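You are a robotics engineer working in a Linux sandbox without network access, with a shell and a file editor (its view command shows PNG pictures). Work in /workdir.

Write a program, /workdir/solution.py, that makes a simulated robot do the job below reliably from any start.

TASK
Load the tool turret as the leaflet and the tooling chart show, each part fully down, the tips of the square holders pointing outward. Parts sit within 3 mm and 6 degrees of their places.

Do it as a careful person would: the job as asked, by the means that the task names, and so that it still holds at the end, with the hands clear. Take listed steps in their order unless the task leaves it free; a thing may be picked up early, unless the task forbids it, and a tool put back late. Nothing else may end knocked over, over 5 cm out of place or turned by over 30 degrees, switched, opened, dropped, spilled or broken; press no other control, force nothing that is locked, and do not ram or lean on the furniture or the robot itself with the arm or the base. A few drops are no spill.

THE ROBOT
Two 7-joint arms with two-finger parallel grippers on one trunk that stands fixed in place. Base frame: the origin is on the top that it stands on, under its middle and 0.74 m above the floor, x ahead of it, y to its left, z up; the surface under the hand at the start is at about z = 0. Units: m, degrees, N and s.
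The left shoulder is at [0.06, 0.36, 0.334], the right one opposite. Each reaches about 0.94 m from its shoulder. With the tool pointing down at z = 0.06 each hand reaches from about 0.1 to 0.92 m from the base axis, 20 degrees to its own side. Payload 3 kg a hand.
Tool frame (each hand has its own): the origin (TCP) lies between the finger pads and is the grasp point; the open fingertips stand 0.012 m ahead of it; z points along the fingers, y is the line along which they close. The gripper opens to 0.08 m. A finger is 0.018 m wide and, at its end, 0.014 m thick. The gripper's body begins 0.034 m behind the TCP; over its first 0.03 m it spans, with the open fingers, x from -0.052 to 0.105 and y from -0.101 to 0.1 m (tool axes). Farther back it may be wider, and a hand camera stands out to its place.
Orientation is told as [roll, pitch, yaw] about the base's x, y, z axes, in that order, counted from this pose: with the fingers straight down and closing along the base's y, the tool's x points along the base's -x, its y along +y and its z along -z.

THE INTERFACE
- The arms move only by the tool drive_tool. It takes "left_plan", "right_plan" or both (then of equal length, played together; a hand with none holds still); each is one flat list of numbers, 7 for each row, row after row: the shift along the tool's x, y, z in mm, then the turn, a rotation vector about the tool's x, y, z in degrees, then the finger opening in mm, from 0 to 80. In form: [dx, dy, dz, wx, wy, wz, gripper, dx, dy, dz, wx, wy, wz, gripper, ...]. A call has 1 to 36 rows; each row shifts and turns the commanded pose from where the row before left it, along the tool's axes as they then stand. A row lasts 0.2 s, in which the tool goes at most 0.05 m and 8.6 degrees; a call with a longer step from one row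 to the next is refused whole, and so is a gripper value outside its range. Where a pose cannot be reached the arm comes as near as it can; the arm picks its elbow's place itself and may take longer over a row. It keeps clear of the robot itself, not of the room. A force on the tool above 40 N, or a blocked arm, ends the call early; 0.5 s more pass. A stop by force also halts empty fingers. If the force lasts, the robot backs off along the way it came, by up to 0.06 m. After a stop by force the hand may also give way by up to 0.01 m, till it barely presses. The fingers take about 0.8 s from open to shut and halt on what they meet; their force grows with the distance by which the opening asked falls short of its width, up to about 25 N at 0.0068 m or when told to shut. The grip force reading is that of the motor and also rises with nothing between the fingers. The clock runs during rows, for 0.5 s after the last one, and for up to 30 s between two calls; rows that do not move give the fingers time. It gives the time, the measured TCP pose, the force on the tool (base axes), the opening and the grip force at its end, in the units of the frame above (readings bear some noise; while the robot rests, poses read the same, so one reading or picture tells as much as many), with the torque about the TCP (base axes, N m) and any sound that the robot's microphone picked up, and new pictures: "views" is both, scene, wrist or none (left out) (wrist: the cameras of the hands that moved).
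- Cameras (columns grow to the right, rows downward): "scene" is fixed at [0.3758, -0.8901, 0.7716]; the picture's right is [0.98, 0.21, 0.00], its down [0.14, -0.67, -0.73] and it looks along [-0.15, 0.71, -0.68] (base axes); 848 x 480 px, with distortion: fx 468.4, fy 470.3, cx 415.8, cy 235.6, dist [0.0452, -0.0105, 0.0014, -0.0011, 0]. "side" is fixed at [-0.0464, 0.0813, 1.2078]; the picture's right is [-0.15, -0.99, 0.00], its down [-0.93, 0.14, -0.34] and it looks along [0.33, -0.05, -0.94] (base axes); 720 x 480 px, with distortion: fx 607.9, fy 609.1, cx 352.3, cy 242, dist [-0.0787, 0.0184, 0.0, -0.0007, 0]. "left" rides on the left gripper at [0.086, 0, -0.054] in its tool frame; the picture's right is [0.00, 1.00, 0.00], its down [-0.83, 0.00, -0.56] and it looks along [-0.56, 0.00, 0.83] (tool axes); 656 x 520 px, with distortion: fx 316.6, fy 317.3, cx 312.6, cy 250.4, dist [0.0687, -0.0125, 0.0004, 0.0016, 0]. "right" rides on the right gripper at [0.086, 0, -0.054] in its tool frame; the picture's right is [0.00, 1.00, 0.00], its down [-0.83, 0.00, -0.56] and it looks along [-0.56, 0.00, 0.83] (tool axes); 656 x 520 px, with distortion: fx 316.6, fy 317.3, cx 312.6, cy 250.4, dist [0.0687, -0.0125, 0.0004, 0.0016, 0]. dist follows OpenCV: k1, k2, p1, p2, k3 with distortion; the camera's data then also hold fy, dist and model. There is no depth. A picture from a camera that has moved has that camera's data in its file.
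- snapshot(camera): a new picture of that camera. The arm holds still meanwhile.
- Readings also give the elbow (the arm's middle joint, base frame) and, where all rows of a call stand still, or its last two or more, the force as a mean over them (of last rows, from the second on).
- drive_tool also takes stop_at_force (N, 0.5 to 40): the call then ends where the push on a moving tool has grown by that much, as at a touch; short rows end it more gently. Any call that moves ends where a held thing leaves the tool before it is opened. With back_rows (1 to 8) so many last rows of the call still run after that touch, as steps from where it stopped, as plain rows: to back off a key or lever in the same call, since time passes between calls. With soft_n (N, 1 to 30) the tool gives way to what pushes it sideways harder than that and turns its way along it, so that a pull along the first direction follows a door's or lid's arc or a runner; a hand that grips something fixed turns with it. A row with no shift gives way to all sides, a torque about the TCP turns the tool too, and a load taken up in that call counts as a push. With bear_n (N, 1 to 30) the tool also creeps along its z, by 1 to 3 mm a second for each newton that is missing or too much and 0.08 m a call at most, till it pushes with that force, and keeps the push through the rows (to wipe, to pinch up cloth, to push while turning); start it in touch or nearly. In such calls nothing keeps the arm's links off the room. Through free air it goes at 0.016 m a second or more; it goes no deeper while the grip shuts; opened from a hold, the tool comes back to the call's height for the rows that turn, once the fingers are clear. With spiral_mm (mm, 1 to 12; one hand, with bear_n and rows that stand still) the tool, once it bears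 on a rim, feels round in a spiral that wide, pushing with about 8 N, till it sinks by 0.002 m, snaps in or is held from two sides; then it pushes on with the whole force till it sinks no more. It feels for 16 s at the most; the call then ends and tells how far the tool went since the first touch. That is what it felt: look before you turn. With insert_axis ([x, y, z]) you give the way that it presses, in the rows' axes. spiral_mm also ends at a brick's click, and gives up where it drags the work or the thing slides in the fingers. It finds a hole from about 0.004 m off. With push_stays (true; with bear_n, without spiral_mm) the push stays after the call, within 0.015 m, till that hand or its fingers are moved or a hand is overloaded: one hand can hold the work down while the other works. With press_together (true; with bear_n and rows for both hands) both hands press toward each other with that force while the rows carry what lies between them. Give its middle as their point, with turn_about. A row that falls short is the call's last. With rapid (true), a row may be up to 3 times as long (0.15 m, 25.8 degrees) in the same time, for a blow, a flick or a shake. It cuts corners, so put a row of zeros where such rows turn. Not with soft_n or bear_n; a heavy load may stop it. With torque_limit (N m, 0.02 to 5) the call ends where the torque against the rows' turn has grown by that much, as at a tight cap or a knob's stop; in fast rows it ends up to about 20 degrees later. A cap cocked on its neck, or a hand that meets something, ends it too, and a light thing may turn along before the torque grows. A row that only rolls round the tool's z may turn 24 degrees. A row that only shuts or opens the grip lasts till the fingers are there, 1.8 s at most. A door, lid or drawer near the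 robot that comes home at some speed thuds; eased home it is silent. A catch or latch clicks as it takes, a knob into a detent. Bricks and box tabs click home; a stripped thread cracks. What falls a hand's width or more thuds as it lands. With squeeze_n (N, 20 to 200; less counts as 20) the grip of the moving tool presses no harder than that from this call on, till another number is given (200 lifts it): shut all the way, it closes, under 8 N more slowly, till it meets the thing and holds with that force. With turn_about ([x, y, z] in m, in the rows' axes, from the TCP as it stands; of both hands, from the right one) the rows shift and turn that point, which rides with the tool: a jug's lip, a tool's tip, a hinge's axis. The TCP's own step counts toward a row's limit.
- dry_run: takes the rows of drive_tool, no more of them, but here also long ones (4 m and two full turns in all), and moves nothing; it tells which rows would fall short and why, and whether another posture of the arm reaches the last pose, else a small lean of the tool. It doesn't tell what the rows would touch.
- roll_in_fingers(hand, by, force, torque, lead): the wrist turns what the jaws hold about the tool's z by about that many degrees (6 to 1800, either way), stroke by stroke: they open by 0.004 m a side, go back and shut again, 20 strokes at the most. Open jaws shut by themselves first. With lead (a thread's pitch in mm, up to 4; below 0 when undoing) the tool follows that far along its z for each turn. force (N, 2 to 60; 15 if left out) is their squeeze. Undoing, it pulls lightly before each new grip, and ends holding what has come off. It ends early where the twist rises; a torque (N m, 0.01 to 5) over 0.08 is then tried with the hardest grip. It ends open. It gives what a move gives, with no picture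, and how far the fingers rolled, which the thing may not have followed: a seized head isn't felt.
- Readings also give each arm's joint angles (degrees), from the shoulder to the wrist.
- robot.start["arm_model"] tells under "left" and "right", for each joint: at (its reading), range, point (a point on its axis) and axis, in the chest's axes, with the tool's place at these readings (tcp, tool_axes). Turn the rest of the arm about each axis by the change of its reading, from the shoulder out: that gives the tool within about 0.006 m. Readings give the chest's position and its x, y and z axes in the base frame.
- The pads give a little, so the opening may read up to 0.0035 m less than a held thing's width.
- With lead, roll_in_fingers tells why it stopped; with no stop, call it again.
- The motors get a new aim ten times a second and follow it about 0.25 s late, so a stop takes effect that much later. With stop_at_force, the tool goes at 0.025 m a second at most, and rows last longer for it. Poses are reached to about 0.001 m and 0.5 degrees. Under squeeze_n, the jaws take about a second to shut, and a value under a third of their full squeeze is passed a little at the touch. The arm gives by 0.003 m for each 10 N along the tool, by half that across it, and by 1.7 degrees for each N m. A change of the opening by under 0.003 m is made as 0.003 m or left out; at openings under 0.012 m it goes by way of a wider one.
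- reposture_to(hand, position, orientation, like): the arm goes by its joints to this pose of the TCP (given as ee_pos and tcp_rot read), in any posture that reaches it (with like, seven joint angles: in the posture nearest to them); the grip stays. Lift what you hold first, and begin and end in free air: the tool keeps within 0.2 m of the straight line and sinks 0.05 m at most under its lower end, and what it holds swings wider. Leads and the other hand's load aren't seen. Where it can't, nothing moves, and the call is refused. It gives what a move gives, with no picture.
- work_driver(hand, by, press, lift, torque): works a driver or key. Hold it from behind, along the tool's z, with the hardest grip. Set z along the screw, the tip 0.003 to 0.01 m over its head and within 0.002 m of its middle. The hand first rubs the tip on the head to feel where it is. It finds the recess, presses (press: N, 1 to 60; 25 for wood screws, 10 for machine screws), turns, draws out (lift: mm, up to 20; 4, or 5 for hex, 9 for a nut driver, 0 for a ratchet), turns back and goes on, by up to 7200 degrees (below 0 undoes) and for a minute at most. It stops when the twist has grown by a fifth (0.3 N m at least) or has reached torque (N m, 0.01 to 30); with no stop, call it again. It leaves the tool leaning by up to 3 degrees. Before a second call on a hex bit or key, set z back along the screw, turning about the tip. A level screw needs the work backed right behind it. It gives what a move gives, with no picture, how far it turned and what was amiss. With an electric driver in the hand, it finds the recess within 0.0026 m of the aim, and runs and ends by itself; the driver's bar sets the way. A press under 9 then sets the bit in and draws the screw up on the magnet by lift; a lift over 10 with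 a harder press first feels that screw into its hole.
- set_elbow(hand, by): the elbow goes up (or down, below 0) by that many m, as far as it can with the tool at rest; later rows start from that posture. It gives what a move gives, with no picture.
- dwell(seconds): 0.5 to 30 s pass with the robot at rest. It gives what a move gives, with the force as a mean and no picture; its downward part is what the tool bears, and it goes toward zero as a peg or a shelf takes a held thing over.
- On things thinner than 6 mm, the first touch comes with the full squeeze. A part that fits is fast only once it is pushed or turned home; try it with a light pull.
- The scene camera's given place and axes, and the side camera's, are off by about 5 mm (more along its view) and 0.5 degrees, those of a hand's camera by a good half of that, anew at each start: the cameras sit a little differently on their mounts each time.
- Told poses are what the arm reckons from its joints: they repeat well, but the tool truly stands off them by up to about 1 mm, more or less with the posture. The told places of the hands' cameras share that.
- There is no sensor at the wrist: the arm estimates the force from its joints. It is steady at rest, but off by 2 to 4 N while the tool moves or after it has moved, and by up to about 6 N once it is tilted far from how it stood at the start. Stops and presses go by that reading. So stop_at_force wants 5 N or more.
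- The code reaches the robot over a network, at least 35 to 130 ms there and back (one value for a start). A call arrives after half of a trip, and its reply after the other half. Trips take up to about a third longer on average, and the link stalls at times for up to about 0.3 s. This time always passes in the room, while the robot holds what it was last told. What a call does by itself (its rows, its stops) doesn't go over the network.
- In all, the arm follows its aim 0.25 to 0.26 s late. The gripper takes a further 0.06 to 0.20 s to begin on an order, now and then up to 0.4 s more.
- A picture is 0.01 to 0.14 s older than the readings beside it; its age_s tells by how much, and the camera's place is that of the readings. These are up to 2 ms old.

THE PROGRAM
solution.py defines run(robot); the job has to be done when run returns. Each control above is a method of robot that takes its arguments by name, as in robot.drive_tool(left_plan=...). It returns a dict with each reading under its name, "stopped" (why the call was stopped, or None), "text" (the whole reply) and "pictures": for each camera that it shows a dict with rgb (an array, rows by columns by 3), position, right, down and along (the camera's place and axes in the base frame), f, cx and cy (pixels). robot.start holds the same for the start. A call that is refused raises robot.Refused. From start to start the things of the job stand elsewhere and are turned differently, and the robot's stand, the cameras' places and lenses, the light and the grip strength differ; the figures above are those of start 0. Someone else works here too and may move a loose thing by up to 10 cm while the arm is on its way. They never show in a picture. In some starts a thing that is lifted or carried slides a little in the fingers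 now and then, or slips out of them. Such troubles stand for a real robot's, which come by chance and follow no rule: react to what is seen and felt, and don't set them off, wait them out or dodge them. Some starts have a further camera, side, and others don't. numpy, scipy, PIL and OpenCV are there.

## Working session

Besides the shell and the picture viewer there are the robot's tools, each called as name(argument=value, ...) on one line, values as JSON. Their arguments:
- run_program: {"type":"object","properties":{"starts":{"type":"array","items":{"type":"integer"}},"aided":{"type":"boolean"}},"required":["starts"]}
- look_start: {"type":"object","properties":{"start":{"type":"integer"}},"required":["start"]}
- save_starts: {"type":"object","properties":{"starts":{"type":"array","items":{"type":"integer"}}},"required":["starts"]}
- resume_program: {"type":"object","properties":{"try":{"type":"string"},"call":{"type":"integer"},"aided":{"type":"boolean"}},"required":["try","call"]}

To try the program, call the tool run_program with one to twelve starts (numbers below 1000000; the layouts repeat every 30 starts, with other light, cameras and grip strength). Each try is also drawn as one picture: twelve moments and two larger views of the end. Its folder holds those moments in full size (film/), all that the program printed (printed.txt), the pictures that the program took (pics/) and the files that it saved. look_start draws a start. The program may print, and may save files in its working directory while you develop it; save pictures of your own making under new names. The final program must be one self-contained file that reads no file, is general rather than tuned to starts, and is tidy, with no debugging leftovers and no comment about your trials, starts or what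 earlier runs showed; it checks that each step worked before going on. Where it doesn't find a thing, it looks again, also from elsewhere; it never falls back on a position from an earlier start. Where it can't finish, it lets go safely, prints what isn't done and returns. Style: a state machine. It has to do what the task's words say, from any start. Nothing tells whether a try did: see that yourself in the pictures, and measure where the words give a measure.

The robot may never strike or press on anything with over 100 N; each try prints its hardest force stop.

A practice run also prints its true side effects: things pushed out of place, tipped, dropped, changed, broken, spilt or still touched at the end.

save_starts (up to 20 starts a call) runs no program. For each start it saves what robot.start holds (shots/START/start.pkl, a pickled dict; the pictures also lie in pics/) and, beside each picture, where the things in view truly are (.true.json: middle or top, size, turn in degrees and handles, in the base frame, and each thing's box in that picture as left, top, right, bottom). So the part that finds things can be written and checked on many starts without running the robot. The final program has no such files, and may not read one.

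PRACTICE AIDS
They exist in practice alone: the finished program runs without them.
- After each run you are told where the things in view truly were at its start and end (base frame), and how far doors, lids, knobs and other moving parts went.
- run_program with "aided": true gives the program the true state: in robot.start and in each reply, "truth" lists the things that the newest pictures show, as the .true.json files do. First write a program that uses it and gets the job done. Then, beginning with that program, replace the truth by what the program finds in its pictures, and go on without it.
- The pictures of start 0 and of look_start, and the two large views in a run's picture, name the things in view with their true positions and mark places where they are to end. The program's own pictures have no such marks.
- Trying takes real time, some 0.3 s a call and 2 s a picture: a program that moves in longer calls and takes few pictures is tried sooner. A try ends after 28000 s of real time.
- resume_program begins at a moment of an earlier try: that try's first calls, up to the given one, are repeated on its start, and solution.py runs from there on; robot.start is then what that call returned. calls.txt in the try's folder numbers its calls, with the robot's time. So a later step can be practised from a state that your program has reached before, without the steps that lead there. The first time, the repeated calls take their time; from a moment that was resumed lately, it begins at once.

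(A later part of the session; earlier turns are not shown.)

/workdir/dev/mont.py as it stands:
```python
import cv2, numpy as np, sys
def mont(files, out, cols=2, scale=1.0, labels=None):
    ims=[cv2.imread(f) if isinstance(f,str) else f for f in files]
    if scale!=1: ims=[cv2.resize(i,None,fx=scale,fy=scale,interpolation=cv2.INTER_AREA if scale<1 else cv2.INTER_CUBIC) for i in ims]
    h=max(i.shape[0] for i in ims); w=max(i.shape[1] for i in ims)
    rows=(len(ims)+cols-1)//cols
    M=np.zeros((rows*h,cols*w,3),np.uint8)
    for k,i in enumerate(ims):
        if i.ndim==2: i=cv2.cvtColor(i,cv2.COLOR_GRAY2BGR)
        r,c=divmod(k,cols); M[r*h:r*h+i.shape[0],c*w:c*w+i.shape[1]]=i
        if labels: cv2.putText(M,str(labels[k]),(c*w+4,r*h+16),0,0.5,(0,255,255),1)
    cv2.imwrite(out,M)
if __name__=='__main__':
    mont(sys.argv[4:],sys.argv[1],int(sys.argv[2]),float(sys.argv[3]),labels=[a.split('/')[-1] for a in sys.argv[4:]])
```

```bash
cd /workdir; cat src/p7_planning.py
```

```text
# ---------------------------------------------------------------------------------- planning

Grip = namedtuple("Grip", "cost pose width")              # pose: the tool in the part's frame
Stance = namedtuple("Stance", "cost tool hover")          # hover: the joints with the tool risen
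Plan = namedtuple("Plan", "cost arm part width pick goal job", defaults=[None])      # a nudge: width 0, goal a shift
EASY, HARD, NUDGE = 5.5, 11, 15                           # costs: taken at once; worth avoiding; that of a nudge
RISE, STRIDE = 0.075, 0.025
PLAY = 0.003                                              # the least gap between an open finger and its part
SPINS = spun(np.arange(24) * np.pi / 12)


@functools.cache
def grips(kind):
    """The ways to hold a part of that kind: both pads meet it well, and nothing else of the hand does."""
    shape, found = Thing(kind), []
    for hold in kind.holds:
        offsets = sorted({sign * offset for offset in hold.offsets for sign in (1, -1)})
        pads = np.array([[(x, y, z) for x in (-0.006, 0, 0.006) for z in (-0.003, 0.003, 0.009)]
                         for y in (-hold.width / 2, hold.width / 2)])
        for height, offset, way, tilt in itertools.product(hold.heights, offsets, hold.ways, rad(np.arange(-180, 180, 15))):
            past_axis = 0.009 * (abs(np.sin(tilt)) + abs(np.cos(tilt))) - abs(offset)
            if kind.symmetric and way is ENDWISE:
                if offset < 0 or abs(tilt - np.pi / 2) > 0.01:
                    continue
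            elif offset * np.sin(tilt) < -1e-6 or (kind.symmetric and past_axis < 0.0035):
                continue
            for flip in range(1 if kind.symmetric else 2):
                pose = frame(height * Z, way) @ frame(offset * X, turn(1, tilt) @ DOWN @ turn(2, flip * np.pi)) @ frame(-PAD * Z)
                if (shape.distance(apply(pose, pads)).min(1).max() < 0.0021
                        and shape.distance(apply(pose, BODY_POINTS)).min() > 0.004
                        and shape.distance(apply(pose, finger_points(hold.width + 0.002))).min() > 0.0009):
                    cost = 0.25 * hold.heights.index(height) + 80 * abs(offset) + 2 * (way is ENDWISE)
                    found.append(Grip(cost, pose, hold.width))
    return found


def cheapest(options):
    return min(filter(None, options), key=lambda option: option.cost, default=None)


def lean_cost(tools):
    return 1.5 * np.arccos(np.clip(-tools[..., 2, 2], -1, 1)) ** 2


def holding(kind, poses, grip):
    """The tool poses with which the grip holds a part at any of these poses."""
    return (np.reshape(poses, (-1, 1, 4, 4)) @ (SPINS if kind.symmetric else SPINS[:1]) @ grip).reshape(-1, 4, 4)


def ranked(kind, *ends):
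    """The grips worth trying for a part that has to be held at these poses, each after its least cost."""
    bounds = [(grip.cost + sum(lean_cost(holding(kind, poses, grip.pose)).min() for poses in ends), grip)
              for grip in grips(kind)]
    return sorted((pair for pair in bounds if pair[0] < 7), key=lambda pair: pair[0])


def hand_costs(tools, width, things, leeway=0.0):
    """The cost of coming down to each tool pose with the fingers just open; inf where there is no room."""
    costs, tight = np.where(tools[:, 2, 2] < 0.05, lean_cost(tools), np.inf), np.zeros(len(tools), bool)
    for height, weight in ((0, 1), (0.02, 0), (RISE, 0.3)):
        for points, wanted, scale in ((finger_points(width + 2 * PLAY), 0.0012, 0.002), (BODY_POINTS, 0.006, 0.006)):
            free = np.isfinite(costs)
            gaps = clearance(things, apply(shifted(tools[free], height * Z), points), enough=wanted + 4 * scale) + leeway
            costs[free] += np.where(gaps > wanted / 4, 2 * weight * np.exp(np.minimum((wanted - gaps) / scale, 1)), np.inf)
            tight[free] |= gaps < wanted
    return costs + 7 * tight


def opening_for(tool, width, things):
    """The opening that shares the room fairly between the part and its neighbours."""
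    for play in (0.008, 0.006, 0.0045):
        points = apply(shifted(tool, 0.004 * Z), finger_points(width + 2 * play))
        if clearance(things, points[None] + (0, 0, 0))[0] > 0.7 * play:
            return width + 2 * play
    return width + 2 * PLAY


def pushers(part, way):
    """Tool poses with the fingers together, low behind a part that is to be pushed that way; and their costs."""
    pitches, yaws = np.reshape(np.meshgrid(rad([0, 20, -20, 42, -42]), np.arange(12) * np.pi / 6), (2, -1))
    tools = frame(axes=tool_axes(pitches, yaws + np.arctan2(way[1], way[0])))
    tools = shifted(tools, -0.006 * tools[:, :3, 2])
    heights = apply(part.pose, part.kind.vertices)[:, 2]
    tips = heights.min() + np.clip(np.ptp(heights) / 2 - 0.005, 0.003, 0.012)
    tools[:, 2, 3] += tips - apply(tools, finger_points(2 * PLAY))[..., 2].min(1)
    starts, costs = [], []
    for aside in np.array([0, 0.25, -0.25, 0.6, -0.6]) * part.kind.size:
        line = part.middle + aside * np.cross(Z, way) - np.arange(0.09, 0, -0.002)[:, None] * way
        gaps = part.distance(line)
        for gap in (0.014, 0.021) if gaps.min() < 0.006 else ():
            starts.append(line[np.argmax(gaps < gap)] * (1, 1, 0))
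            costs.append(0.5 * np.sin(2 * yaws) ** 2 + 4 * abs(aside) / part.kind.size)
    return shifted(tools, np.array(starts)[:, None]).reshape(-1, 4, 4), np.ravel(costs)


class Planner:
    """Chooses arms, grips and postures for looking and for carrying."""

    def __init__(self, rig):
        self.rig, self.scene = rig, rig.scene
        self.assessed = set()                             # parts known to stay within easy reach
        self.known_picks = defaultdict(dict)              # by part and grip, while the scene stays as it is
        self.failed = []                                  # tool poses at which a grip went wrong
        self.nudged = []                                  # places from which a part was pushed away
        self.shifts = Counter()                           # how often each part was set aside

    def stance(self, arm, tools, costs, near, things, rise=RISE):
        """The cheapest free posture for one of the tool poses from which the tool can rise; or None."""
        free = np.flatnonzero(np.isfinite(costs))
        postures = [arm.postures(tool, 110 if len(free) < 8 else 50) for tool in tools[free]]
        which = np.repeat(free, [len(joints) for joints in postures])
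        joints = np.vstack(postures + [np.zeros((0, 7))])

        def strain(joints):
            return (np.exp(-abs(arm.slack(joints)) / 0.12).sum(-1) + 0.12 * norm((joints - HOME) * JOINT_WEIGHTS)
                    + 0.07 * joints[..., 2] ** 2 + 0.05 * joints[..., 4] ** 2 + 0.1 * norm((joints - near) * JOINT_WEIGHTS))

        order = np.argsort(costs[which] + 2 * strain(joints))
        for first in range(0, min(len(order), 600), 100):
            batch = order[first:first + 100]
            room = self.rig.link_room(arm, joints[batch], things, PARK)
            batch, room = batch[room > 0], room[room > 0]
            if not len(batch):
                continue
            way = arm.follow(joints[batch], [shifted(tools[which[batch]], z * Z) for z in np.linspace(0, rise, 4)])
            room = np.minimum(room, self.rig.link_room(arm, way[:, -1], things, PARK))
            swing = norm(np.diff(way, axis=1)).max(1)
            good = (room > 0) & (arm.slack(way).min((1, 2)) > rad(3)) & (swing < 0.22)
            for barred in arm.barred:
                good &= norm(way[:, -1] - barred) > 0.8
            totals = (costs[which[batch]] + strain(way[:, 0]) + strain(way[:, -1]) + np.exp(-abs(room) / 0.012)
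                      + 10 * np.maximum(swing - 0.1, 0))
            if good.any():
                best = np.where(good, totals, np.inf).argmin()
                return Stance(totals[best], tools[which[batch[best]]], way[best, -1])
        return None

    def viewpoint(self, arm, tools):
        """A stance for the first of the tool poses, or one that costs clearly less; or None."""
        tools = np.reshape(tools, (-1, 4, 4))
        free = clearance(self.scene.things, apply(tools, HAND_BALLS), HAND_RADII) > 0.015
        return self.stance(arm, tools, np.where(free, 0.02 * np.arange(len(tools)), np.inf), arm.joints, self.scene.things, 0)

    def picks(self, part, grip, things):
        """The stances, by arm, in which the part can be taken with the grip."""
        tools = holding(part.kind, part.pose, grip.pose)
        costs = hand_costs(tools, grip.width, things)
        for tool in self.failed:
            costs += 4 * (norm(apply(tools, HAND_BALLS) - apply(tool, HAND_BALLS)).max(1) < 0.02)
        stances = {arm: self.stance(arm, tools, costs, arm.joints, things) for arm in self.rig.arms}
        return {arm: stance for arm, stance in stances.items() if stance}

    def effort(self, part, things):
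        """The cost of picking the part up among these things, unless it is plainly easy."""
        least = np.inf
        for bound, grip in ranked(part.kind, part.pose):
            if bound > least - 0.8 or least < 2:
                break
            least = min([least] + [grip.cost + stance.cost for stance in self.picks(part, grip, things).values()])
        return least

    def carry(self, part, goals):
        """The cheapest plan to take the part to the first of the goals that is easy to get to; or None.

        Each goal is one or more poses that are equally good.
        """
        things, picks, best = self.scene.without(part), self.known_picks[part], None
        for goal in goals:
            for bound, grip in ranked(part.kind, part.pose, goal):
                if best and bound > best.cost - 1.2:
                    break
                if id(grip) not in picks:
                    picks[id(grip)] = self.picks(part, grip, things)
                starts = {arm: start for arm, start in picks[id(grip)].items()
                          if not best or grip.cost + start.cost < best.cost - 1}
                if not starts:
                    continue
                tools = holding(part.kind, goal, grip.pose)
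                costs = hand_costs(tools, grip.width, things)
                for arm, start in starts.items():
                    end = self.stance(arm, tools, costs, start.hover, things)
                    if end and (not best or grip.cost + start.cost + end.cost < best.cost):
                        best = Plan(grip.cost + start.cost + end.cost, arm, part, grip.width, start, goal)
            if best and best.cost - best.pick.cost < EASY:
                break
        return best

    def set_down(self, arm, goal):
        """The stance in which the arm's load is at the goal; or None."""
        tools = holding(arm.load.kind, goal, inverse(arm.load.pose))
        costs = hand_costs(tools, round(arm.opening, 3), self.scene.things, 0.0015)
        return self.stance(arm, tools, costs, arm.joints, self.scene.things)

    def openness(self, part, places):
        """The room for the part at these places, and their merit, which also counts the arms' reach."""
        room = np.min([thing.distance(places) for thing in self.scene.without(part)]
                      + [-self.scene.bench.kind.key.sideways(places) - 0.05], 0)
        reach = np.min([abs(norm(places[:, :2] - arm.shoulder[:2]) - 0.42) for arm in self.rig.arms], 0)
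        chance = self.scene.chance.normal(0, 0.004, len(places))
        return room, np.minimum(room, 0.14) - 0.3 * np.maximum(reach - 0.08, 0) + chance

    def rests(self, part):
        """Goals where a part can be set aside in the open, from upright to as tilted as it is now.

        A part that stands on its head may also be let go at a slant, so that it tips onto its side.
        """
        kind = part.kind
        places = at_height(np.mgrid[0.16:0.56:0.02, -0.8:0.8:0.02].reshape(2, -1).T, 0.02)
        room, merit = self.openness(part, places)
        away = norm(places[:, :2] - part.middle[:2])
        merit = np.where((room < kind.size + 0.01) | (away < 0.05), -np.inf, merit - 0.04 * away)
        spots = []
        while len(spots) < 5 and np.isfinite(merit.max()):
            spots.append(places[merit.argmax(), :2])
            merit[norm(places[:, :2] - spots[-1]) < 0.12] = -np.inf
        ways = sorted(kind.rests + [turn(1, rad(30)) @ kind.rests[1]], key=lambda axes: -axes[2, 2])
        for axes in (axes for axes in ways if axes[2, 2] > part.axis[2] - 0.1):
            standing = abs(axes[2, 2]) > 0.99
            yaws = np.arange(1 if standing and kind.symmetric else 8) * np.pi / 4
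            if not standing or kind.length < 10 * kind.shank.radius:
                yield from (kind.resting(spot, turn(2, yaws) @ axes) for spot in spots)
            if axes[2, 2] > 0.99:
                yield from (seat @ spun(yaws) for seat in self.scene.free_seats(kind, HOLDER_STAND, TOOL_STAND))

    def in_the_way(self, seat, loose):
        """The loose parts that keep a part from coming down onto its seat."""
        points = np.vstack([apply(shifted(seat.pose, z * Z), seat.kind.surface) for z in (0, 0.03, 0.06)])
        return [part for part in loose if part.distance(points).min() < 0.002]

    def rescue(self, part, seats, fixed):
        """A plan to set the part aside, if what goes into the turret before it would hem it in; or None."""
        last = max(index for index, (kind, _) in enumerate(JOBS) if kind is part.kind)
        future = list(seats.values())[:max(last, len(STEPS[0]))]
        near = min(norm(other.middle - part.middle) for other in future) < 0.2
        later = self.effort(part, fixed + future) if near else 0
        if later < 4 or self.effort(part, fixed) >= later - 1.5:
            self.assessed.add(part)
        elif self.effort(part, self.scene.without(part)) < later - 1:
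            return self.aside(part)
        return None

    def aside(self, part):
        """A plan to set the part aside, as upright as it fairly can be; or None."""
        plans = []
        if self.shifts[part] < 4 and not self.scene.carries(part):
            for _, goals in itertools.groupby(self.rests(part), lambda goal: round(goal[0, 2, 2], 1)):
                plans += filter(None, [self.carry(part, goals)])
                if plans and plans[-1].cost - plans[-1].pick.cost < 7.5 + 2 * self.shifts[part]:
                    return plans[-1]
        return cheapest(plans)

    def outlook(self, part, way):
        """What it would cost to get at the part after a push, and whether there is room for it."""
        things, pose = self.scene.without(part), shifted(part.pose, way)
        room, merit = self.openness(part, part.middle[None] + way)
        if room[0] < 0.005 or clearance(things, apply(pose, part.kind.surface)[None])[0] < -0.008:
            return np.inf
        handy = defaultdict(list)
        for grip in (grip for grip in grips(part.kind) if grip.cost < 0.9):
            handy[grip.width] += [tool for tool in holding(part.kind, pose, grip.pose) if tool[2, 2] < -0.95]
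        ease = min([12] + [hand_costs(np.array(tools), width, things).min() for width, tools in handy.items() if tools])
        return ease - 60 * merit[0] + 12 * norm(way) + sum(3 for place in self.nudged if norm(place - part.middle - way) < 0.02)

    def nudge(self, part):
        """A plan to push a part that is hard to grip toward the open; or None."""
        things, options = self.scene.without(part), []
        for way in at_height(circle(1, 16, self.scene.chance.random()), 0):
            outlooks = itertools.takewhile(np.isfinite, (self.outlook(part, steps * STRIDE * way) for steps in range(1, 7)))
            options += [(outlook, tuple(way), steps) for steps, outlook in enumerate(outlooks, 1)]

        @functools.cache
        def hands(way, steps):
            tools, costs = hands(way, steps - 1) if steps else pushers(part, np.array(way))
            costs = np.maximum(costs, hand_costs(shifted(tools, steps * STRIDE * np.array(way)), 0, things + [part] * (not steps))
                               + (0 if steps else costs))
            return tools[np.isfinite(costs)], costs[np.isfinite(costs)]

        for _, way, steps in sorted(options):
            plans, push = [], steps * STRIDE * np.array(way)
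            for arm in self.rig.arms:
                if start := self.stance(arm, *hands(way, steps), arm.joints, things):
                    path = arm.follow(start.hover, [start.tool, *between(start.tool, shifted(start.tool, push), 6)])
                    if arm.slack(path).min() > rad(2) and self.rig.link_room(arm, path, things, PARK).min() > 0:
                        plans.append(Plan(NUDGE + 0.1 * start.cost, arm, part, 0, start, push))
            if plans:
                return cheapest(plans)
        return None

    def next_carry(self, jobs, placed):
        """A plan that does one of the jobs, or else makes way for one; or None."""
        self.known_picks.clear()
        seats = loaded(self.scene.all(TURRET)[0], placed)
        loose = [part for part in self.scene.all(*PARTS) if part not in placed.values()]
        loose.sort(key=lambda part: -round(part.axis[2], 1))
        for part in loose:
            if part not in self.assessed and (plan := self.rescue(part, seats, self.scene.without(*loose))):
                return plan
        plans, obstacles = [], []
        wanted = [part for part in loose if any(part.kind is kind for kind, _ in jobs)]
        for job, part in itertools.product(jobs, wanted):
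            if part.kind is job[0]:
                blocking = self.in_the_way(seats[job], [other for other in loose if other is not part])
                obstacles += blocking
                if not blocking and not self.scene.carries(part) and (plan := self.carry(part, [seats[job].pose])):
                    plans.append(plan._replace(job=job))
                    if plan.cost < EASY:
                        return plans[-1]
        near = [other for part in wanted + [seats[job] for job in jobs] for other in loose
                if norm(other.middle - part.middle) < 0.12]
        for part in dict.fromkeys(obstacles + wanted + near):
            if any(plan.cost < HARD for plan in plans):
                break
            if not (plans and self.shifts[part] and part.axis[2] > 0.99):
                plans += filter(None, [self.aside(part)])
        for part in obstacles + wanted:
            if not any(plan.cost < NUDGE + 2 for plan in plans) and not self.scene.carries(part):
                plans += filter(None, [self.nudge(part)])
        return cheapest(plans)
```

```bash
cd /workdir; cat src/p9_machine.py; cat dev/build.py dev/ed.py; ls dev runs
```

```text
# ------------------------------------------------------------------------- the state machine

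State = enum.Enum("State", "SURVEY CHOOSE APPROACH NUDGE GRIP LIFT CARRY ALIGN LOWER RELEASE "
                           "RECOVER REVIEW INSPECT LET_GO DONE")
UPSIDE_DOWN = frame(Z * STOPPER.length, turn(0, np.pi))
MOST_TROUBLES, MOST_CARRIES, MOST_SEARCHES = 30, 45, 3


class Loader:
    """Each state is the method of that name; it checks its own result and returns the next state."""

    def __init__(self, robot):
        self.rig = Rig(robot)
        self.scene = self.rig.scene
        self.planner = Planner(self.rig)
        self.eyes = Eyes(self.planner)
        self.arm = self.rig.arms[0]
        self.plan = None                                  # the carry in hand
        self.target = None                                # the tool pose that the hand is making for
        self.doubt = None                                 # the place to look at after a trouble
        self.doubted = set()                              # things that were missed once, and looked for since
        self.troubles = self.carries = self.searches = self.attempts = 0
        self.inspected = False

    def run(self):
        state = State.SURVEY
        while state is not State.DONE:
            try:
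                trace("state", state.name)
                state = getattr(self, state.name.lower())()
            except (Trouble, self.rig.robot.Refused) as trouble:
                print(f"{state.name.lower()}: {trouble}")
                self.troubles += 1
                if state in (State.GRIP, State.NUDGE):
                    self.planner.failed.append(self.target)
                state = (State.DONE if state is State.LET_GO else
                         State.RECOVER if self.troubles < MOST_TROUBLES else State.LET_GO)
        placed = self.scene.placed()
        undone = [f"{kind.name} in station {station}" for kind, station in JOBS if (kind, station) not in placed]
        print("Not done: " + ", ".join(undone) if undone else "The turret is loaded.")

    def survey(self):
        """Finds all things, and how the cameras sit on the hands."""
        self.scene.things[:] = self.scene.all(MAST, FOOT) + [UNSEEN]
        for arm in self.rig.arms:
            self.rig.rise(arm, 0.34 - arm.pose[2, 3])
        views = self.eyes.everywhere(scatter=min(self.troubles, 1))
        self.scene.things.remove(UNSEEN)
        self.scene.balance(views)
        self.scene.find_bench(views)
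        self.scene.search_furniture(views)
        if any(self.scene.missing()[kind] for kind in (TURRET, *BOARDS)):
            self.scene.bench = None
            raise Trouble("the turret or a board is not to be seen")
        self.scene.calibrate(views)
        self.scene.prop_boards(views)
        self.scene.search_parts(views)
        hub = self.scene.all(TURRET)[0].middle
        for arm in self.rig.arms[::-1]:
            views += self.eyes.around(hub, 0.22, arm)
        self.scene.calibrate(views)
        for part in self.scene.all(*PARTS):
            self.scene.confirm(part, views)
        self.doubt = hub
        return State.REVIEW if self.scene.missing() else State.CHOOSE

    def choose(self):
        """Plans the next carry for the first step of the leaflet that is not done."""
        placed = self.scene.placed()
        steps = [[job for job in step if job not in placed] for step in STEPS]
        if not any(steps):
            return State.LET_GO if self.inspected else State.INSPECT
        self.plan = self.planner.next_carry(next(filter(None, steps)), placed)
        trace("plan", self.plan)
        if self.plan and self.carries < MOST_CARRIES:
            self.arm, self.inspected = self.plan.arm, False
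            return State.APPROACH
        self.searches += 1
        self.doubt = None
        for arm in self.rig.arms:
            arm.barred.clear()
        return State.REVIEW if self.searches <= MOST_SEARCHES and not self.plan else State.LET_GO

    def sight(self, view):
        """Checks the part before the hand and its neighbours; tells by how far the aim had to change."""
        part, before = self.plan.part, self.plan.part.pose
        missed = [part] if view.shows(part, self.scene.things) and not self.scene.confirm(part, [view]) else []
        for thing in missed + self.scene.gone(view):
            if thing not in self.doubted:
                self.doubted.add(thing)
                self.doubt = thing.middle
                raise Trouble(f"a {thing.kind.name} is not where it was")
        aim, self.target = self.target, part.pose @ inverse(before) @ self.target
        return norm(self.target[:3, 3] - aim[:3, 3]) + 0.01 * norm(rotvec(self.target[:3, :3] @ aim[:3, :3].T))

    def approach(self):
        """Brings the open hand over the part, and looks whether it is still there."""
        arm, part = self.arm, self.plan.part
        self.target, self.doubt = self.plan.pick.tool, part.middle
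        self.rig.park(self.rig.other(arm))
        width = self.plan.width
        self.rig.set_fingers(arm, opening_for(self.target, width, self.scene.without(part)) if width else 2 * PLAY)
        try:
            self.rig.travel(arm, self.plan.pick.hover)
        except NoWay:
            return State.CHOOSE
        self.carries += 1
        if self.sight(self.eyes.snap(arm)) > 0.004:
            return State.CHOOSE
        return State.GRIP if width else State.NUDGE

    def nudge(self):
        """Comes down behind a part that is hemmed in and pushes it gently toward the open; then seeks it anew."""
        arm, part, push = self.arm, self.plan.part, self.plan.goal
        self.planner.nudged.append(part.middle)
        self.rig.glide(arm, shifted(self.target, RISE * Z))
        self.rig.glide(arm, self.target, 0.005, force=7)
        self.rig.feel(arm, shifted(self.target, push), 0.004, 7)
        self.scene.things.remove(part)
        self.doubt = part.middle + (arm.pose - self.target)[:3, 3]
        self.rig.rise(arm, RISE)
        return State.REVIEW

    def grip(self):
        """Comes down round the part, shuts the fingers and checks their opening."""
        arm, part = self.arm, self.plan.part
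        self.rig.glide(arm, shifted(self.target, RISE * Z))
        self.rig.glide(arm, self.target, 0.005, force=7)
        view = self.eyes.snap(arm)
        correction = self.sight(view)
        inverted = self.scene.upside_down(part, view)
        if inverted:
            part.pose = part.pose @ UPSIDE_DOWN
        if inverted or correction > 0.012:
            self.rig.rise(arm, RISE)
            return State.CHOOSE
        if correction > 0.001:
            self.rig.glide(arm, self.target, 0.003, force=7)
        opening = arm.asked
        self.rig.set_fingers(arm, 0)
        trace("grip", part, self.plan.width, arm.opening)
        self.scene.things.remove(part)
        if not -0.0035 < arm.opening - self.plan.width < 0.002:
            self.rig.set_fingers(arm, opening)
            raise Trouble(f"the fingers did not close on the {part.kind.name}")
        arm.load, self.attempts = Thing(part.kind, inverse(self.target) @ part.pose), 0
        return State.LIFT

    def lift(self):
        """Lifts the part clear and looks how it lies in the fingers."""
        arm, part = self.arm, self.plan.part
        self.rig.rise(arm, RISE)
        self.check_hold()
        view = self.eyes.snap(arm)
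        self.scene.measure(arm.load, view)
        if self.scene.upside_down(Thing(part.kind, view.tool @ arm.load.pose), view):
            part.pose, arm.load.pose = part.pose @ UPSIDE_DOWN, arm.load.pose @ UPSIDE_DOWN
        return State.CARRY

    def carry(self):
        """Takes the load over its goal; failing that, over a place where it can be set aside."""
        arm, plan = self.arm, self.plan
        self.attempts += 1
        goals = itertools.chain([plan.goal] * (self.attempts < 5), self.planner.rests(plan.part), [plan.part.pose])
        for goal in goals:
            for _ in range(3):
                stance = self.planner.set_down(arm, goal)
                if not stance:
                    break
                with contextlib.suppress(NoWay):
                    self.rig.travel(arm, stance.hover)
                    self.plan = plan._replace(goal=stance.tool @ arm.load.pose, job=plan.job if goal is plan.goal else None)
                    return State.ALIGN
        raise Trouble(f"there is no place for the {plan.part.kind.name}")

    def aim(self):
        """Sees where the load is in the fingers and where its seat is; tells by how far the aim changed."""
        arm, goal = self.arm, self.plan.goal
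        self.check_hold()
        before, view = goal @ inverse(arm.load.pose), self.eyes.snap(arm)
        error = np.zeros(3)
        if self.plan.job:
            error = self.scene.register(view, Thing(arm.load.kind, view.tool @ arm.load.pose))
        self.scene.measure(arm.load, view)
        self.target = shifted(goal @ inverse(arm.load.pose), error)
        return norm(apply(self.target, BODY_POINTS) - apply(before, BODY_POINTS)).max()

    def align(self):
        """Brings the load in line with its goal, just above where it will first touch."""
        arm = self.arm
        if self.aim() > 0.008 and self.attempts < 7:
            return State.CARRY
        heights = np.arange(0, RISE, 0.002)
        gaps = clearance(self.scene.things, apply(shifted(self.plan.goal, heights[:, None] * Z), arm.load.kind.shank.vertices))
        near = heights[min(np.argmax(gaps > 0.008) or len(heights), len(heights) - 1)]
        self.rig.glide(arm, shifted(self.target, RISE * Z))
        self.rig.glide(arm, shifted(self.target, near * Z), 0.005, force=8)
        self.aim()
        self.rig.glide(arm, shifted(self.target, near * Z), 0.003)
        return State.LOWER

    def lower(self):
        """Presses the load lightly home, and feels for the hole if it stops on the rim."""
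        arm = self.arm
        short = self.press()
        if short > 0.003 and self.plan.job:
            down = (-arm.pose[2, :3]).tolist()
            self.rig.command("drive_tool", **{f"{arm.name}_plan": [0.0] * 14}, bear_n=8, spiral_mm=4, insert_axis=down)
            short = self.press()
        if short > 0.003 and self.attempts < 7:
            raise Trouble(f"the {arm.load.kind.name} stops {short * 1000:.0f} mm short")
        return State.RELEASE

    def press(self):
        """Goes straight down until the load bears; tells how far it is from being fully down."""
        arm = self.arm
        self.check_hold()
        stopped = self.rig.feel(arm, shifted(arm.pose, (self.target[2, 3] - 0.002 - arm.pose[2, 3]) * Z), 0.0025, 10 if self.plan.job else 7)
        trace("lower", stopped, arm.pose[2, 3] - self.target[2, 3], arm.force)
        self.check_hold()
        return arm.pose[2, 3] - self.target[2, 3]

    def release(self):
        """Lets go, rises, and looks whether the part stays as it was set."""
        arm, part = self.arm, self.plan.part
        self.rig.set_fingers(arm, opening_for(arm.pose, round(arm.opening, 3), self.scene.things))
        arm.load, part.pose = None, self.plan.goal
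        self.doubt = part.middle
        self.scene.things.append(part)
        self.planner.shifts[part] += not self.plan.job
        self.doubted.discard(part)
        self.rig.rise(arm, RISE)
        view = self.eyes.snap(arm)
        if self.plan.job:
            self.scene.register(view, part)
        return State.CHOOSE if view.shows(part, self.scene.things) and self.scene.confirm(part, [view]) else State.REVIEW

    def holds(self):
        return self.arm.load is not None and self.arm.opening > 0.008

    def check_hold(self):
        if not self.holds():
            raise Trouble(f"the {self.arm.load.kind.name} slipped out")

    def recover(self):
        """Gets the hand clear after a trouble; a part that is still held is carried on."""
        arm = self.arm
        if self.scene.bench is None:
            return State.SURVEY
        if self.holds():
            self.rig.rise(arm, 0.14 - (arm.pose @ arm.load.pose)[2, 3])
            self.scene.measure(arm.load, self.eyes.snap(arm))
            return State.CARRY
        if arm.load:
            arm.load, self.doubt = None, arm.pose[:3, 3] * (1, 1, 0)
        self.rig.rise(arm, 0.22 - arm.pose[2, 3])
        return State.REVIEW

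    def review(self):
        """Looks again where there is doubt, and over the whole bench if something stays missing."""
        views = []
        if self.doubt is not None:
            views = self.eyes.around(self.doubt, 0.28)
            self.scene.review(views)
        if self.scene.missing() or not views:
            self.scene.review(views + self.eyes.everywhere(scatter=1))
        trace("review", self.scene)
        return State.CHOOSE

    def inspect(self):
        """Looks at the loaded turret from all sides."""
        hub = self.scene.all(TURRET)[0].middle + 0.05 * Z
        self.scene.review([view for arm in self.rig.arms for view in self.eyes.around(hub, 0.28, arm)])
        self.inspected = True
        return State.CHOOSE

    def let_go(self):
        """Sets down what is still held, and takes both hands away."""
        arm = self.arm
        if self.holds():
            self.rig.feel(arm, shifted(arm.pose, -arm.pose[2, 3] * Z), 0.005, 7)
            self.rig.set_fingers(arm, arm.opening + 2 * PLAY)
        arm.load = None
        for arm in (arm, self.rig.other(arm)):
            self.rig.rise(arm, 0.22 - arm.pose[2, 3])
            with contextlib.suppress(NoWay):
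                self.rig.park(arm)
        return State.DONE


def run(robot):
    Loader(robot).run()
import sys,glob,re
def source(extra=None, upto=None):
    fs=sorted(glob.glob('/workdir/src/p*.py'))
    if upto: fs=[f for f in fs if any(u in f for u in upto)]
    s=''.join(open(f).read() for f in fs)
    return s+(open(extra).read() if extra else '')
HOOK='''

_run = run
def run(robot):
    r=REC[0]=Rec(robot); TR.clear()
    try: _run(r)
    finally: r.save(); pickle.dump(TR,open('trace.pkl','wb'))
'''
if __name__=='__main__':
    a=sys.argv[1:]
    s=source(a[1] if len(a)>1 else None)
    if a and a[0]=='dev': s+='\n'+open('/workdir/dev/hook.py').read()+HOOK
    else:
        s=re.sub(r'^ *trace\(.*\)\n','',s,flags=re.M);s=re.sub(r'\n{4,}','\n\n\n',s)
    open('/workdir/solution.py','w').write(s); print(len(s.splitlines()),'lines')
def sub(f,*pairs):
    f='/workdir/src/'+f if not f.startswith('/') else f
    s=open(f).read()
    for a,b in pairs:
        assert s.count(a)==1,(f,s.count(a),a)
        s=s.replace(a,b)
    open(f,'w').write(s)
def block(f,start,end,new):
    """replace from the text start up to (not including) the text end"""
    f='/workdir/src/'+f if not f.startswith('/') else f
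    s=open(f).read();assert s.count(start)==1,(s.count(start),start)
    a=s.index(start);b=s.index(end,a+len(start)) if end else len(s)
    open(f,'w').write(s[:a]+new+s[b:])
dev:
__pycache__
all.sh
ba0.py
build.py
c1.py
c2.py
cal0.npy
col.pkl
data.py
dr.py
dry.py
ed.py
exp1.py
fake.py
hook.py
kin0.py
lib0.py
lib1.py
lk.py
m1.py
m2.py
m3.py
mc.py
mont.py
p1.py
p2.py
pf.py
pl.py
rp.py
safe_017.py
scenes
shp.py
sl.py
so.py
so2.py
so3.py
so4.py
sp.py
st.py
survey.py
t1.py
t2.py
t3.py
top.py
tr.py
truth.py
tt.py
v1.py
v2.py
v3.py
v4.py
v5.py
v6.py
vis0.py
why.py
why2.py
why3.py
why4.py
x_drop.py
x_dry.py
x_keep.py
x_prof.py
x_rp.py
x_survey.py

runs:
002_start1
004_start0
005_start0
006_start0
007_start15
007_start3
008_start1
008_start13
008_start15
008_start22
008_start23
008_start25
008_start27
008_start28
008_start3
008_start4
008_start7
008_start8
009_start10
009_start11
009_start12
009_start14
009_start2
009_start30
009_start5
009_start6
009_start9
010_start16
010_start17
010_start18
010_start19
010_start20
010_start21
010_start24
010_start26
010_start29
011_start0
011_start2
012_start0
013_start1
013_start3
013_start5
013_start6
013_start7
013_start9
014_start0
014_start3
015_start22
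016_start13
016_start22
016_start23
016_start3
016_start4
016_start8
017_start31
017_start36
018_start100
018_start101
018_start102
018_start104
019_start102
020_start102
021_start102
```

```bash
cd /workdir; cat dev/tr.py dev/why4.py dev/x_drop.py dev/hook.py; cat dev/mc.py
```

```text
"""Print the trace of a run, with the truth beside it.  tr.py RUN [from to] [-g]"""
import sys,pickle,numpy as np,glob
from scipy.spatial.transform import Rotation as R
np.set_printoptions(precision=2,suppress=True,linewidth=200)
TN={'round holder':'round tool holder','square holder':'square tool holder','red stopper':'blanking stopper','sleeve':'reducing sleeve'}
MID={'round holder':(0,0,.034),'square holder':(.012,0,.0325),'red stopper':(0,0,.022),'sleeve':(0,0,.019),'stock stop':(0,0,.034),'twist drill':(0,0,.058),'reamer':(0,0,.045),'boring bar':(0,0,.046),'holder stand':(0,0,.019),'tool stand':(0,0,.016)}
def path(run): return glob.glob(f'/workdir/runs/{run}')[0]
def load(run):
    p=path(run);return pickle.load(open(p+'/rec.pkl','rb')),pickle.load(open(p+'/trace.pkl','rb'))
def mid(th): return (th[1]@np.r_[MID[th[0]],1])[:3]
def tilt(P): return np.degrees(np.arccos(np.clip(P[2,2],-1,1)))
def vs(L,i,th):
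    j=i
    while j>0 and L[j][0]!='snapshot': j-=1
    T=[t for t in (L[j][2].get('truth') or []) if t['name']==TN.get(th[0],th[0])]
    if not T: return None
    t=min(T,key=lambda t:np.linalg.norm(mid(th)-t['centre']));return (mid(th)-t['centre'])*1000,t['tilt']
def err(L,i,th):
    v=vs(L,i,th)
    return '' if v is None else f'err{np.round(v[0],1)} tilt {tilt(th[1]):.1f}/{v[1]}'
if __name__=='__main__':
    a=[x for x in sys.argv[1:] if x[0]!='-'];L,T=load(a[0]);lo,hi=(int(a[1]),int(a[2])) if len(a)>2 else (0,1e9)
    last=lo
    for i,cpu,tag,*x in T:
        if not lo<=i<=hi: continue
        for k in range(last+1,i+1):
            r=L[k][2]
            if isinstance(r,str): 'found no way' in r or print(k,'REFUSED',L[k][0],r[:150])
            elif r.get('stopped'): ('changed by as much' in r['stopped'] or 'it sank' in r['stopped']) or print(k,'STOP',r['stopped'][:90])
        last=i
        if tag=='state':
            if x[0] in('REVIEW','INSPECT','LET_GO','DROPPED','GIVEUP','NUDGE') or '-s' in sys.argv: print(i,f'--{x[0]} cpu {cpu:.0f} real {L[i][3]:.0f}')
        elif tag=='plan':
            p=x[0];print(i,'== PLAN',p and f"{p['part'][0]} {np.round(mid(p['part'])*1000)} tilt {tilt(p['part'][1]):.0f} {p['arm']} lean {180-tilt(p['tool']):.0f} cost {p['cost']:.1f} job {p['job']} q {np.round(np.degrees(p['hover'])).astype(int)}")
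        elif tag=='confirm' and ('-c' in sys.argv or x[1][2]<0.6 or x[1][3]<0.33): print(i,'confirm',x[0][0],x[1][1:],'moved',np.round((x[0][1]-x[2])[:3,3]*1000,1),err(L,i,x[0]))
        elif tag=='measure' and '-q' not in sys.argv: print(i,'measure',x[1][1:],'d',np.round((mid(x[0])-mid((x[0][0],x[2])))*1000,1),'rot %.1f'%np.degrees(np.linalg.norm(R.from_matrix(x[0][1][:3,:3]@x[2][:3,:3].T).as_rotvec())),err(L,i,x[0]))
        elif tag=='register' and '-r' in sys.argv: print(i,'register',np.round(x[0]*1000,1),round(x[1],2))
        elif tag=='glance' and (x[1][2]<0.5 or '-g' in sys.argv): print(i,'glance',x[0][0],x[1][1:],err(L,i,x[0]))
        elif tag=='flange' and ('-q' not in sys.argv or abs(x[1]-0.0005)>0.0003): print(i,'flange %.2f'%(x[1]*1000),err(L,i,x[0]))
        elif tag=='grip' and '-q' not in sys.argv: print(i,'grip',x[1],x[2])
        elif tag in('lower','spiral'): print(i,tag,'short %.1f'%(x[1]*1000),x[2],(x[0] or '')[31:50])
        elif tag in('lead','socket','settle') and '-l' in sys.argv: print(i,tag,x[0][0],np.round(mid(x[0])*1000) if x[0][0] in MID else '',round(tilt(x[0][1])),*[v[1:] for v in x[1:]])
    print('calls',len(L),'cpu %.0f real %.0f'%(T[-1][1],L[-1][3]))
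"""plans for a part in the scene of a run at a snapshot: why4.py RUN call x y"""
from why3 import *
def topview(sc,c,half=0.55,px=700,mark=None):
    im=np.full((px,px,3),235,np.uint8)
    def uv(P): return np.c_[px/2-(P[:,1]-c[1])/half*px/2,px/2-(P[:,0]-c[0])/half*px/2].astype(np.int32)
    items=[(apply(t.pose,s.vertices),t,s in t.kind.guards) for t in sc.things+[sc.bench] for s in t.kind.solids+t.kind.guards]
    for P,t,g in sorted(items,key=lambda i:i[0][:,2].max()):
        h=cv2.convexHull(uv(P));z=P[:,2].max()
        if t.kind.name not in('prop','bench') and not g and z<0.5: cv2.fillConvexPoly(im,h,(0,0,255) if t is mark else (0,150,0) if t.kind in PARTS else (int(max(220-z*1500,60)),)*3)
        cv2.polylines(im,[h],True,(0,0,0))
    return im
if __name__=='__main__':
    rig,pl=rig_at(sys.argv[1],int(sys.argv[2]));xy=np.array(sys.argv[3:5],float);sc=rig.scene
    part=min(sc.all(*PARTS),key=lambda p:norm(p.middle[:2]-xy));print(part.kind.name,part.pose)
    cv2.imwrite('/workdir/view/a.png',topview(sc,(0.35,xy[1]*0.6),mark=part))
    def show(p): return p and (round(p.cost,1),round(p.pick.cost,1),p.arm.name,p.width,deg(p.pick.tool*0.99999),np.reshape(p.goal,(-1,4,4))[0,:3,3] if p.width else p.goal)
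    print('effort',pl.effort(part,sc.without(part)))
    seats=loaded(sc.all(TURRET)[0],sc.placed())
    for job,seat in seats.items():
        if job[0] is part.kind and job not in sc.placed(): print(job[1],show(pl.carry(part,[seat.pose])))
    for k,goals in itertools.groupby(pl.rests(part),lambda goal:round(goal[0,2,2],1)):
        goals=list(goals);print(k,len(goals),show(pl.carry(part,goals)),[g[0,:2,3] for g in goals][:8])
    print('nudge',show(pl.nudge(part)))

# dev only: drop each part once, somewhere on its way
import random as _r
_Loader = Loader
class Loader(_Loader):
    dropped = Counter()
    def __init__(self, robot):
        super().__init__(robot)
        self.rng = np.random.default_rng(int(abs(robot.start['right_ee_pos'][0]*1e4+robot.start['left_ee_pos'][1]*1e4)))
        self.skip = []
    def slip(self):
        self.dropped[self.plan.job] += 1
        self.arm.asked = self.arm.opening + 0.008
        self.rig.set_fingers(self.arm, self.arm.asked)
        self.rig.command("dwell", seconds=1.0)
        self.arm.opening = 0.0
        trace("state", "DROPPED")
        raise Trouble(f"(test) dropped the {self.arm.load.kind.name}")
    def recover(self):
        if self.arm.load and self.arm.opening == 0.0: self.rig.set_fingers(self.arm, 0)
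        return super().recover()
    def lift(self):
        self.fate = self.rng.random() if self.plan.job and not self.dropped[self.plan.job] else 1
        if self.fate < 0.5:
            self.rig.rise(self.arm, self.rng.uniform(0.035, 0.075)); self.slip()
        return super().lift()
    def carry(self):
        if self.fate < 0.7:
            self.fate = 1
            way = (self.plan.goal - self.arm.pose)[:3, 3] * (1, 1, 0)
            goal = shifted(self.arm.pose, way / norm(way) * min(0.05, norm(way)) * self.rng.random() + 0.02 * Z)
            path = self.arm.follow(self.arm.joints, between(self.arm.pose, goal, 5))
            if self.arm.slack(path).min() > 0.03 and self.rig.room(self.arm, path).min() > -0.01: self.rig.drive(self.arm, goal)
            self.slip()
        return super().carry()
    def align(self):
        if self.fate < 0.78:
            self.fate = 1; self.slip()
        return super().align()
    def choose(self):
        state = super().choose()
        if state is State.LET_GO and self.plan is None and not self.inspected:
            placed = self.scene.placed()
            step = next(s for s in STEPS if any(j not in placed for j in s))
            print("(test) GIVE UP", [(k.name, n) for k, n in step if (k, n) not in placed], dict((k.name, n) for k, n in self.scene.missing().items()))
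            trace("state", "GIVEUP")
            lost = [n for k, n in step if (k, n) not in placed]
            for s in STEPS: s[:] = [j for j in s if j in placed or j[1] not in lost]
            self.searches = 0
            return State.CHOOSE
        return state
MOST_TROUBLES, MOST_CARRIES, MOST_SEARCHES = 60, 90, 2
"""Recorder proxy for development runs."""
import pickle, time, numpy as np
class Rec:
    def __init__(s,robot):
        s._r=robot; s.start=robot.start; s.Refused=robot.Refused; s.log=[('start',{},s._slim(robot.start),0,0)]; s.n=0; s.t0=time.time()
    def _slim(s,r):
        r=dict(r)
        if 'pictures' in r: r['pictures']={c:{k:v for k,v in p.items() if k!='rgb'} for c,p in r['pictures'].items()}
        return r
    def __getattr__(s,name):
        f=getattr(s._r,name)
        def call(**kw):
            t=time.time()
            try: r=f(**kw)
            except s.Refused as e:
                s.log.append((name,kw,str(e),t-s.t0,time.time()-t)); raise
            s.log.append((name,kw,s._slim(r),t-s.t0,time.time()-t)); return r
        return call
    def save(s): pickle.dump(s.log,open('rec.pkl','wb'))

TR=[];REC=[None]
def slim(x):
    n=type(x).__name__
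    if n=='Thing': return (x.kind.name,x.pose.copy())
    if n=='Verdict': return np.array(x,float)
    if n=='Scene': return dict(things=[slim(t) for t in x.things],bench=None if x.bench is None else x.bench.kind.vertices)
    if n=='View': return dict(arm=x.arm.name,mount=x.arm.mount.copy(),white=x.arm.white,load=slim(x.arm.load))
    if n=='Plan': return dict(cost=x.cost,arm=x.arm.name,part=slim(x.part),width=x.width,tool=x.pick.tool,hover=x.pick.hover,goal=x.goal,job=x.job and x.job[1])
    if isinstance(x,np.ndarray): return x.copy()
    return x
def trace(*a):
    TR.append((len(REC[0].log)-1,time.process_time(),*map(slim,a)))
"""Monte-Carlo of dropped parts: mc.py seed0 seed1"""
from p1 import *
def sample(seed):
    rng=np.random.default_rng(seed);s=seed%30;rig,pl=setup(s);sc=rig.scene;k=rng.integers(14)
    tur=sc.all(TURRET)[0];seats=loaded(tur,{});loose=sc.all(*PARTS)
    for job in JOBS[:k+1]:
        c=[p for p in loose if p.kind is job[0]];part=min(c,key=lambda p:p.axis[2]+rng.normal()*0.01);loose.remove(part);home=part.middle;part.pose=seats[job].pose
    for p in loose:
        if p.axis[2]<0.9: sc.things.remove(p)
    pl.assessed=set(sc.all(*PARTS));things=sc.without(part);K=part.kind
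    def gap(P): 
        pts=apply(P,K.surface);return min(t.distance(pts).min() for t in things if t.kind.name not in('prop',))
    for _ in range(200):
        u=rng.random()**4;xy=home[:2]*(1-u)+u*part.middle[:2]+rng.normal(0,0.02,2)
        w=np.array([0.1 if r[2,2]>0.99 else 0.2 if r[2,2]<-0.99 else 1 for r in K.rests]);w[0]*=K.length<0.07
        yaw=rng.uniform(0,6.28);ax=turn(2,yaw)@K.rests[rng.choice(len(w),p=w/w.sum())];P=K.resting(xy,ax)
        if gap(P)<0: continue
        a=yaw+np.pi/2*rng.choice([-1,1])+rng.normal(0,0.4);d=np.array([np.cos(a),np.sin(a),0])*0.002
        for _ in range(int(rng.exponential(0.04)/0.002)):
            if gap(shifted(P,d))<0: break
            P=shifted(P,d)
        if sc.bench.kind.key.sideways(P[:3,3])<0: break
    part.pose=P
    return rig,pl,part,job,gap(P)
def recover(rig,pl,part,job):
    sc=rig.scene;out=[];others=[p for p in sc.all(part.kind) if p is not part and p not in sc.placed().values()]
    for o in others: o.kind=Kind('x',o.kind.solids)
    for _ in range(8):
        placed=sc.placed()
        if job in placed: return True,out
        plan=pl.next_carry([job],placed)
        if not plan: return False,out+['STUCK']
        try: o=carry_out(rig,pl,plan,True)
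        except Trouble as e:
            if plan.arm.load: return False,out+['TROUBLE',e]
            out.append(f'!{e}');continue
        pl.shifts[plan.part]+=not plan.job
        out.append(o if plan.job else '['+o+f'>{round(np.degrees(np.arccos(np.clip(plan.part.axis[2],-1,1))))}]')
    return False,out+['LOOP']
if __name__=='__main__':
    a=sys.argv[1:];seeds=range(int(a[0]),int(a[1])) if len(a)==2 else map(int,a)
    for seed in seeds:
        rig,pl,part,job,g=sample(seed);t=time.time();P=apply(part.pose,part.kind.surface)
        d=f"{seed} {part.kind.name} {np.round(part.middle[:2]*1000)} tilt {np.degrees(np.arccos(part.axis[2])):.0f} {[(t.kind.name,round(t.distance(P).min()*1000)) for t in rig.scene.without(part) if t.distance(P).min()<0.04]}"
        ok,out=recover(rig,pl,part,job);print('ok  ' if ok else 'FAIL',d,f'{time.time()-t:.0f}s',*out,flush=True)
```

```bash
cd /workdir; cat dev/top.py dev/lk.py dev/fake.py; cat runs/018_start104/printed.txt | head -60
```

```text
from mc import *
from mont import mont
def top(sc,part,label='',half=0.2,px=320,tool=None):
    im=np.full((px,px,3),235,np.uint8);c=part.middle[:2]
    def uv(P): return np.c_[px/2-(P[:,1]-c[1])/half*px/2,px/2-(P[:,0]-c[0])/half*px/2].astype(np.int32)
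    items=[(apply(t.pose,s.vertices),t,s in t.kind.guards) for t in sc.things for s in t.kind.solids+t.kind.guards]
    for P,t,g in sorted(items,key=lambda i:i[0][:,2].max()):
        h=cv2.convexHull(uv(P));z=P[:,2].max()
        if t.kind.name not in('prop',) and not g and z<0.5: cv2.fillConvexPoly(im,h,(0,0,255) if t is part else (0,150,0) if t.kind in PARTS else (int(max(220-z*1500,60)),)*3)
        cv2.polylines(im,[h],True,(0,0,0))
    cv2.putText(im,label,(4,14),0,0.45,(200,0,0));cv2.rectangle(im,(0,0),(px-1,px-1),(0,0,0));return im
if __name__=='__main__':
    ims=[]
    for seed in map(int,sys.argv[1:]):
        rig,pl,part,job,g=sample(seed);ims.append(top(rig.scene,part,f'{seed} {part.kind.name} {np.round(part.middle[:2]*1000)}'))
    mont(ims,'/workdir/view/a.png',5)
"""Rebuild the looks of a recorded run."""
import sys,time,os,glob,pickle;sys.path.insert(0,'/workdir/dev')
from build import source
from mont import mont
import tr as TRM
TRACE=[]
def trace(*a): TRACE.append(a)
exec(compile(source(),'sol','exec'))
np.set_printoptions(precision=2,suppress=True,linewidth=190)
KINDS={k.name:k for k in [*PARTS,*FURNITURE,MAST,FOOT]}
class Run:
    def __init__(s,run):
        s.p=TRM.path(run);s.L,s.T=TRM.load(run)
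        files=[f for f in sorted(glob.glob(s.p+'/pics/*.png'),key=lambda f:int(os.path.basename(f).split('_')[0])) if not os.path.basename(f).startswith('000_')]
        idx=[i for i,l in enumerate(s.L) if l[0]=='snapshot'];s.files=dict(zip(idx,files));s.snaps={t[0]:t for t in s.T if t[2]=='snap'}
    def look(s,i,arms=None):
        _,_,_,v,scn=s.snaps[i];j=i
        while s.L[j][0]=='snapshot' or isinstance(s.L[j][2],str): j-=1
        own=arms is None
        arms=arms or [Arm(h,s.L[0][2]) for h in('left','right')]
        for a in arms: a.read(s.L[j][2])
        k=int(v['arm']=='right');arm=arms[k]
        if own: arm.mount=v['mount'];arm.white=v['white']
        arm.load=v['load'] and Thing(KINDS[v['load'][0]],v['load'][1])
        p=dict(s.L[i][2]['pictures'][arm.name]);p['rgb']=cv2.imread(s.files[i])[:,:,::-1].copy()
        view=View(arm,arms[1-k],p)
        if arm.white is not None: view.develop()
        sc=Scene(arms);sc.things[:]=[Thing(KINDS[n],P) for n,P in scn['things'] if n in KINDS];sc.things+=[Thing(prop(t.kind),t.pose) for t in sc.all(*BOARDS)]
        if scn['bench'] is not None:
            lo,hi=scn['bench'].min(0),scn['bench'].max(0);sc.bench=Thing(Kind('bench',[box(lo[0],hi[0],lo[1],hi[1],-0.001,0,'bench')]));sc.things.append(Thing(Kind('wall',[box(hi[0]+0.015,1,lo[1],hi[1],0,0.9)])))
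        view.truth=s.L[i][2].get('truth') or []
        return view,sc,arm
def draw(view,things,z=1,crop=None,dots=True,others=None):
    im=np.ascontiguousarray(cv2.resize(view.rgb[:,:,::-1],None,fx=z,fy=z,interpolation=cv2.INTER_CUBIC));m=cv2.resize(view.open*1,None,fx=z,fy=z,interpolation=0)==0;im[m]=im[m]*0.7
    for t in things if dots else []:
        p,n,c=view.outline(t,others or things)
        for u,v in ((view.project(apply(t.pose,p))+0.5)*z).astype(int): im[v,u]=(0,255,0) if t.kind in PARTS else (255,0,255)
    if crop: x,y,w,h=(int(c*z) for c in crop);im=im[y:y+h,x:x+w]
    return im
if __name__=='__main__':
    r=Run(sys.argv[1]);ims=[]
    full='-f' in sys.argv
    for i in [int(x) for x in sys.argv[2:] if x[0]!='-']:
        v,sc,arm=r.look(i);th=sc.things+([Thing(arm.load.kind,v.tool@arm.load.pose)] if arm.load else [])
        ims.append(draw(v,th) if full else draw(v,th,2,(215,200,200,290)))
    mont(ims,'/workdir/view/a.png',3 if full else 4)
"""Kinematic stand-in for the robot, for planner tests."""
import pickle, numpy as np
class Fake:
    class Refused(Exception): pass
    def __init__(s,S,G):
        s.G=G; s.start=pickle.load(open(f'/workdir/shots/{S}/start.pkl','rb')); s.state={k:v for k,v in s.start.items() if k!='pictures'}
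        s.arms={h:G['Arm'](h,s.start) for h in('left','right')}; s.calls=[]
    def _set(s,h,q):
        G=s.G;a=s.arms[h];T=a.tool(q);s.state[h+'_joint angles']=np.degrees(q);s.state[h+'_ee_pos']=T[:3,3]
        s.state[h+'_tcp_rot']=G['Rotation'].from_matrix(T[:3,:3]@G['DOWN']).as_euler('xyz',True);a.read(s.state);return dict(s.state,stopped=None)
    def reposture_to(s,hand,position,orientation,like):
        s.calls.append(('post',hand,np.round(like).astype(int)));return s._set(hand,np.radians(like))
    def drive_tool(s,left_plan=None,right_plan=None,**kw):
        h='left' if left_plan else 'right';rows=np.reshape(left_plan or right_plan,(-1,7));a=s.arms[h];T=a.pose;P=[]
        for r in rows: T=T@s.G['twist'](np.r_[r[:3]/1000,np.radians(r[3:6])]);P.append(T)
        s.state[h+'_width']=rows[-1,6]/1000;s.calls.append(('drive',h,len(rows)));return s._set(h,a.follow(a.joints,P)[-1])
    def snapshot(s,camera): s.calls.append(('snap',camera))
grip: a square holder is not where it was
carry: (test) dropped the square holder
approach: a square holder is not where it was
lift: (test) dropped the red stopper
grip: a square holder is not where it was
carry: (test) dropped the square holder
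(test) GIVE UP [('red stopper', 8)] {}
carry: (test) dropped the round holder
lift: (test) dropped the round holder
carry: (test) dropped the round holder
carry: (test) dropped the sleeve
lift: (test) dropped the sleeve
carry: (test) dropped the stock stop
lift: (test) dropped the boring bar
carry: (test) dropped the twist drill
align: the left hand was stopped on its way
(test) GIVE UP [('twist drill', 2)] {}
Not done: red stopper in station 8, twist drill in station 2
```

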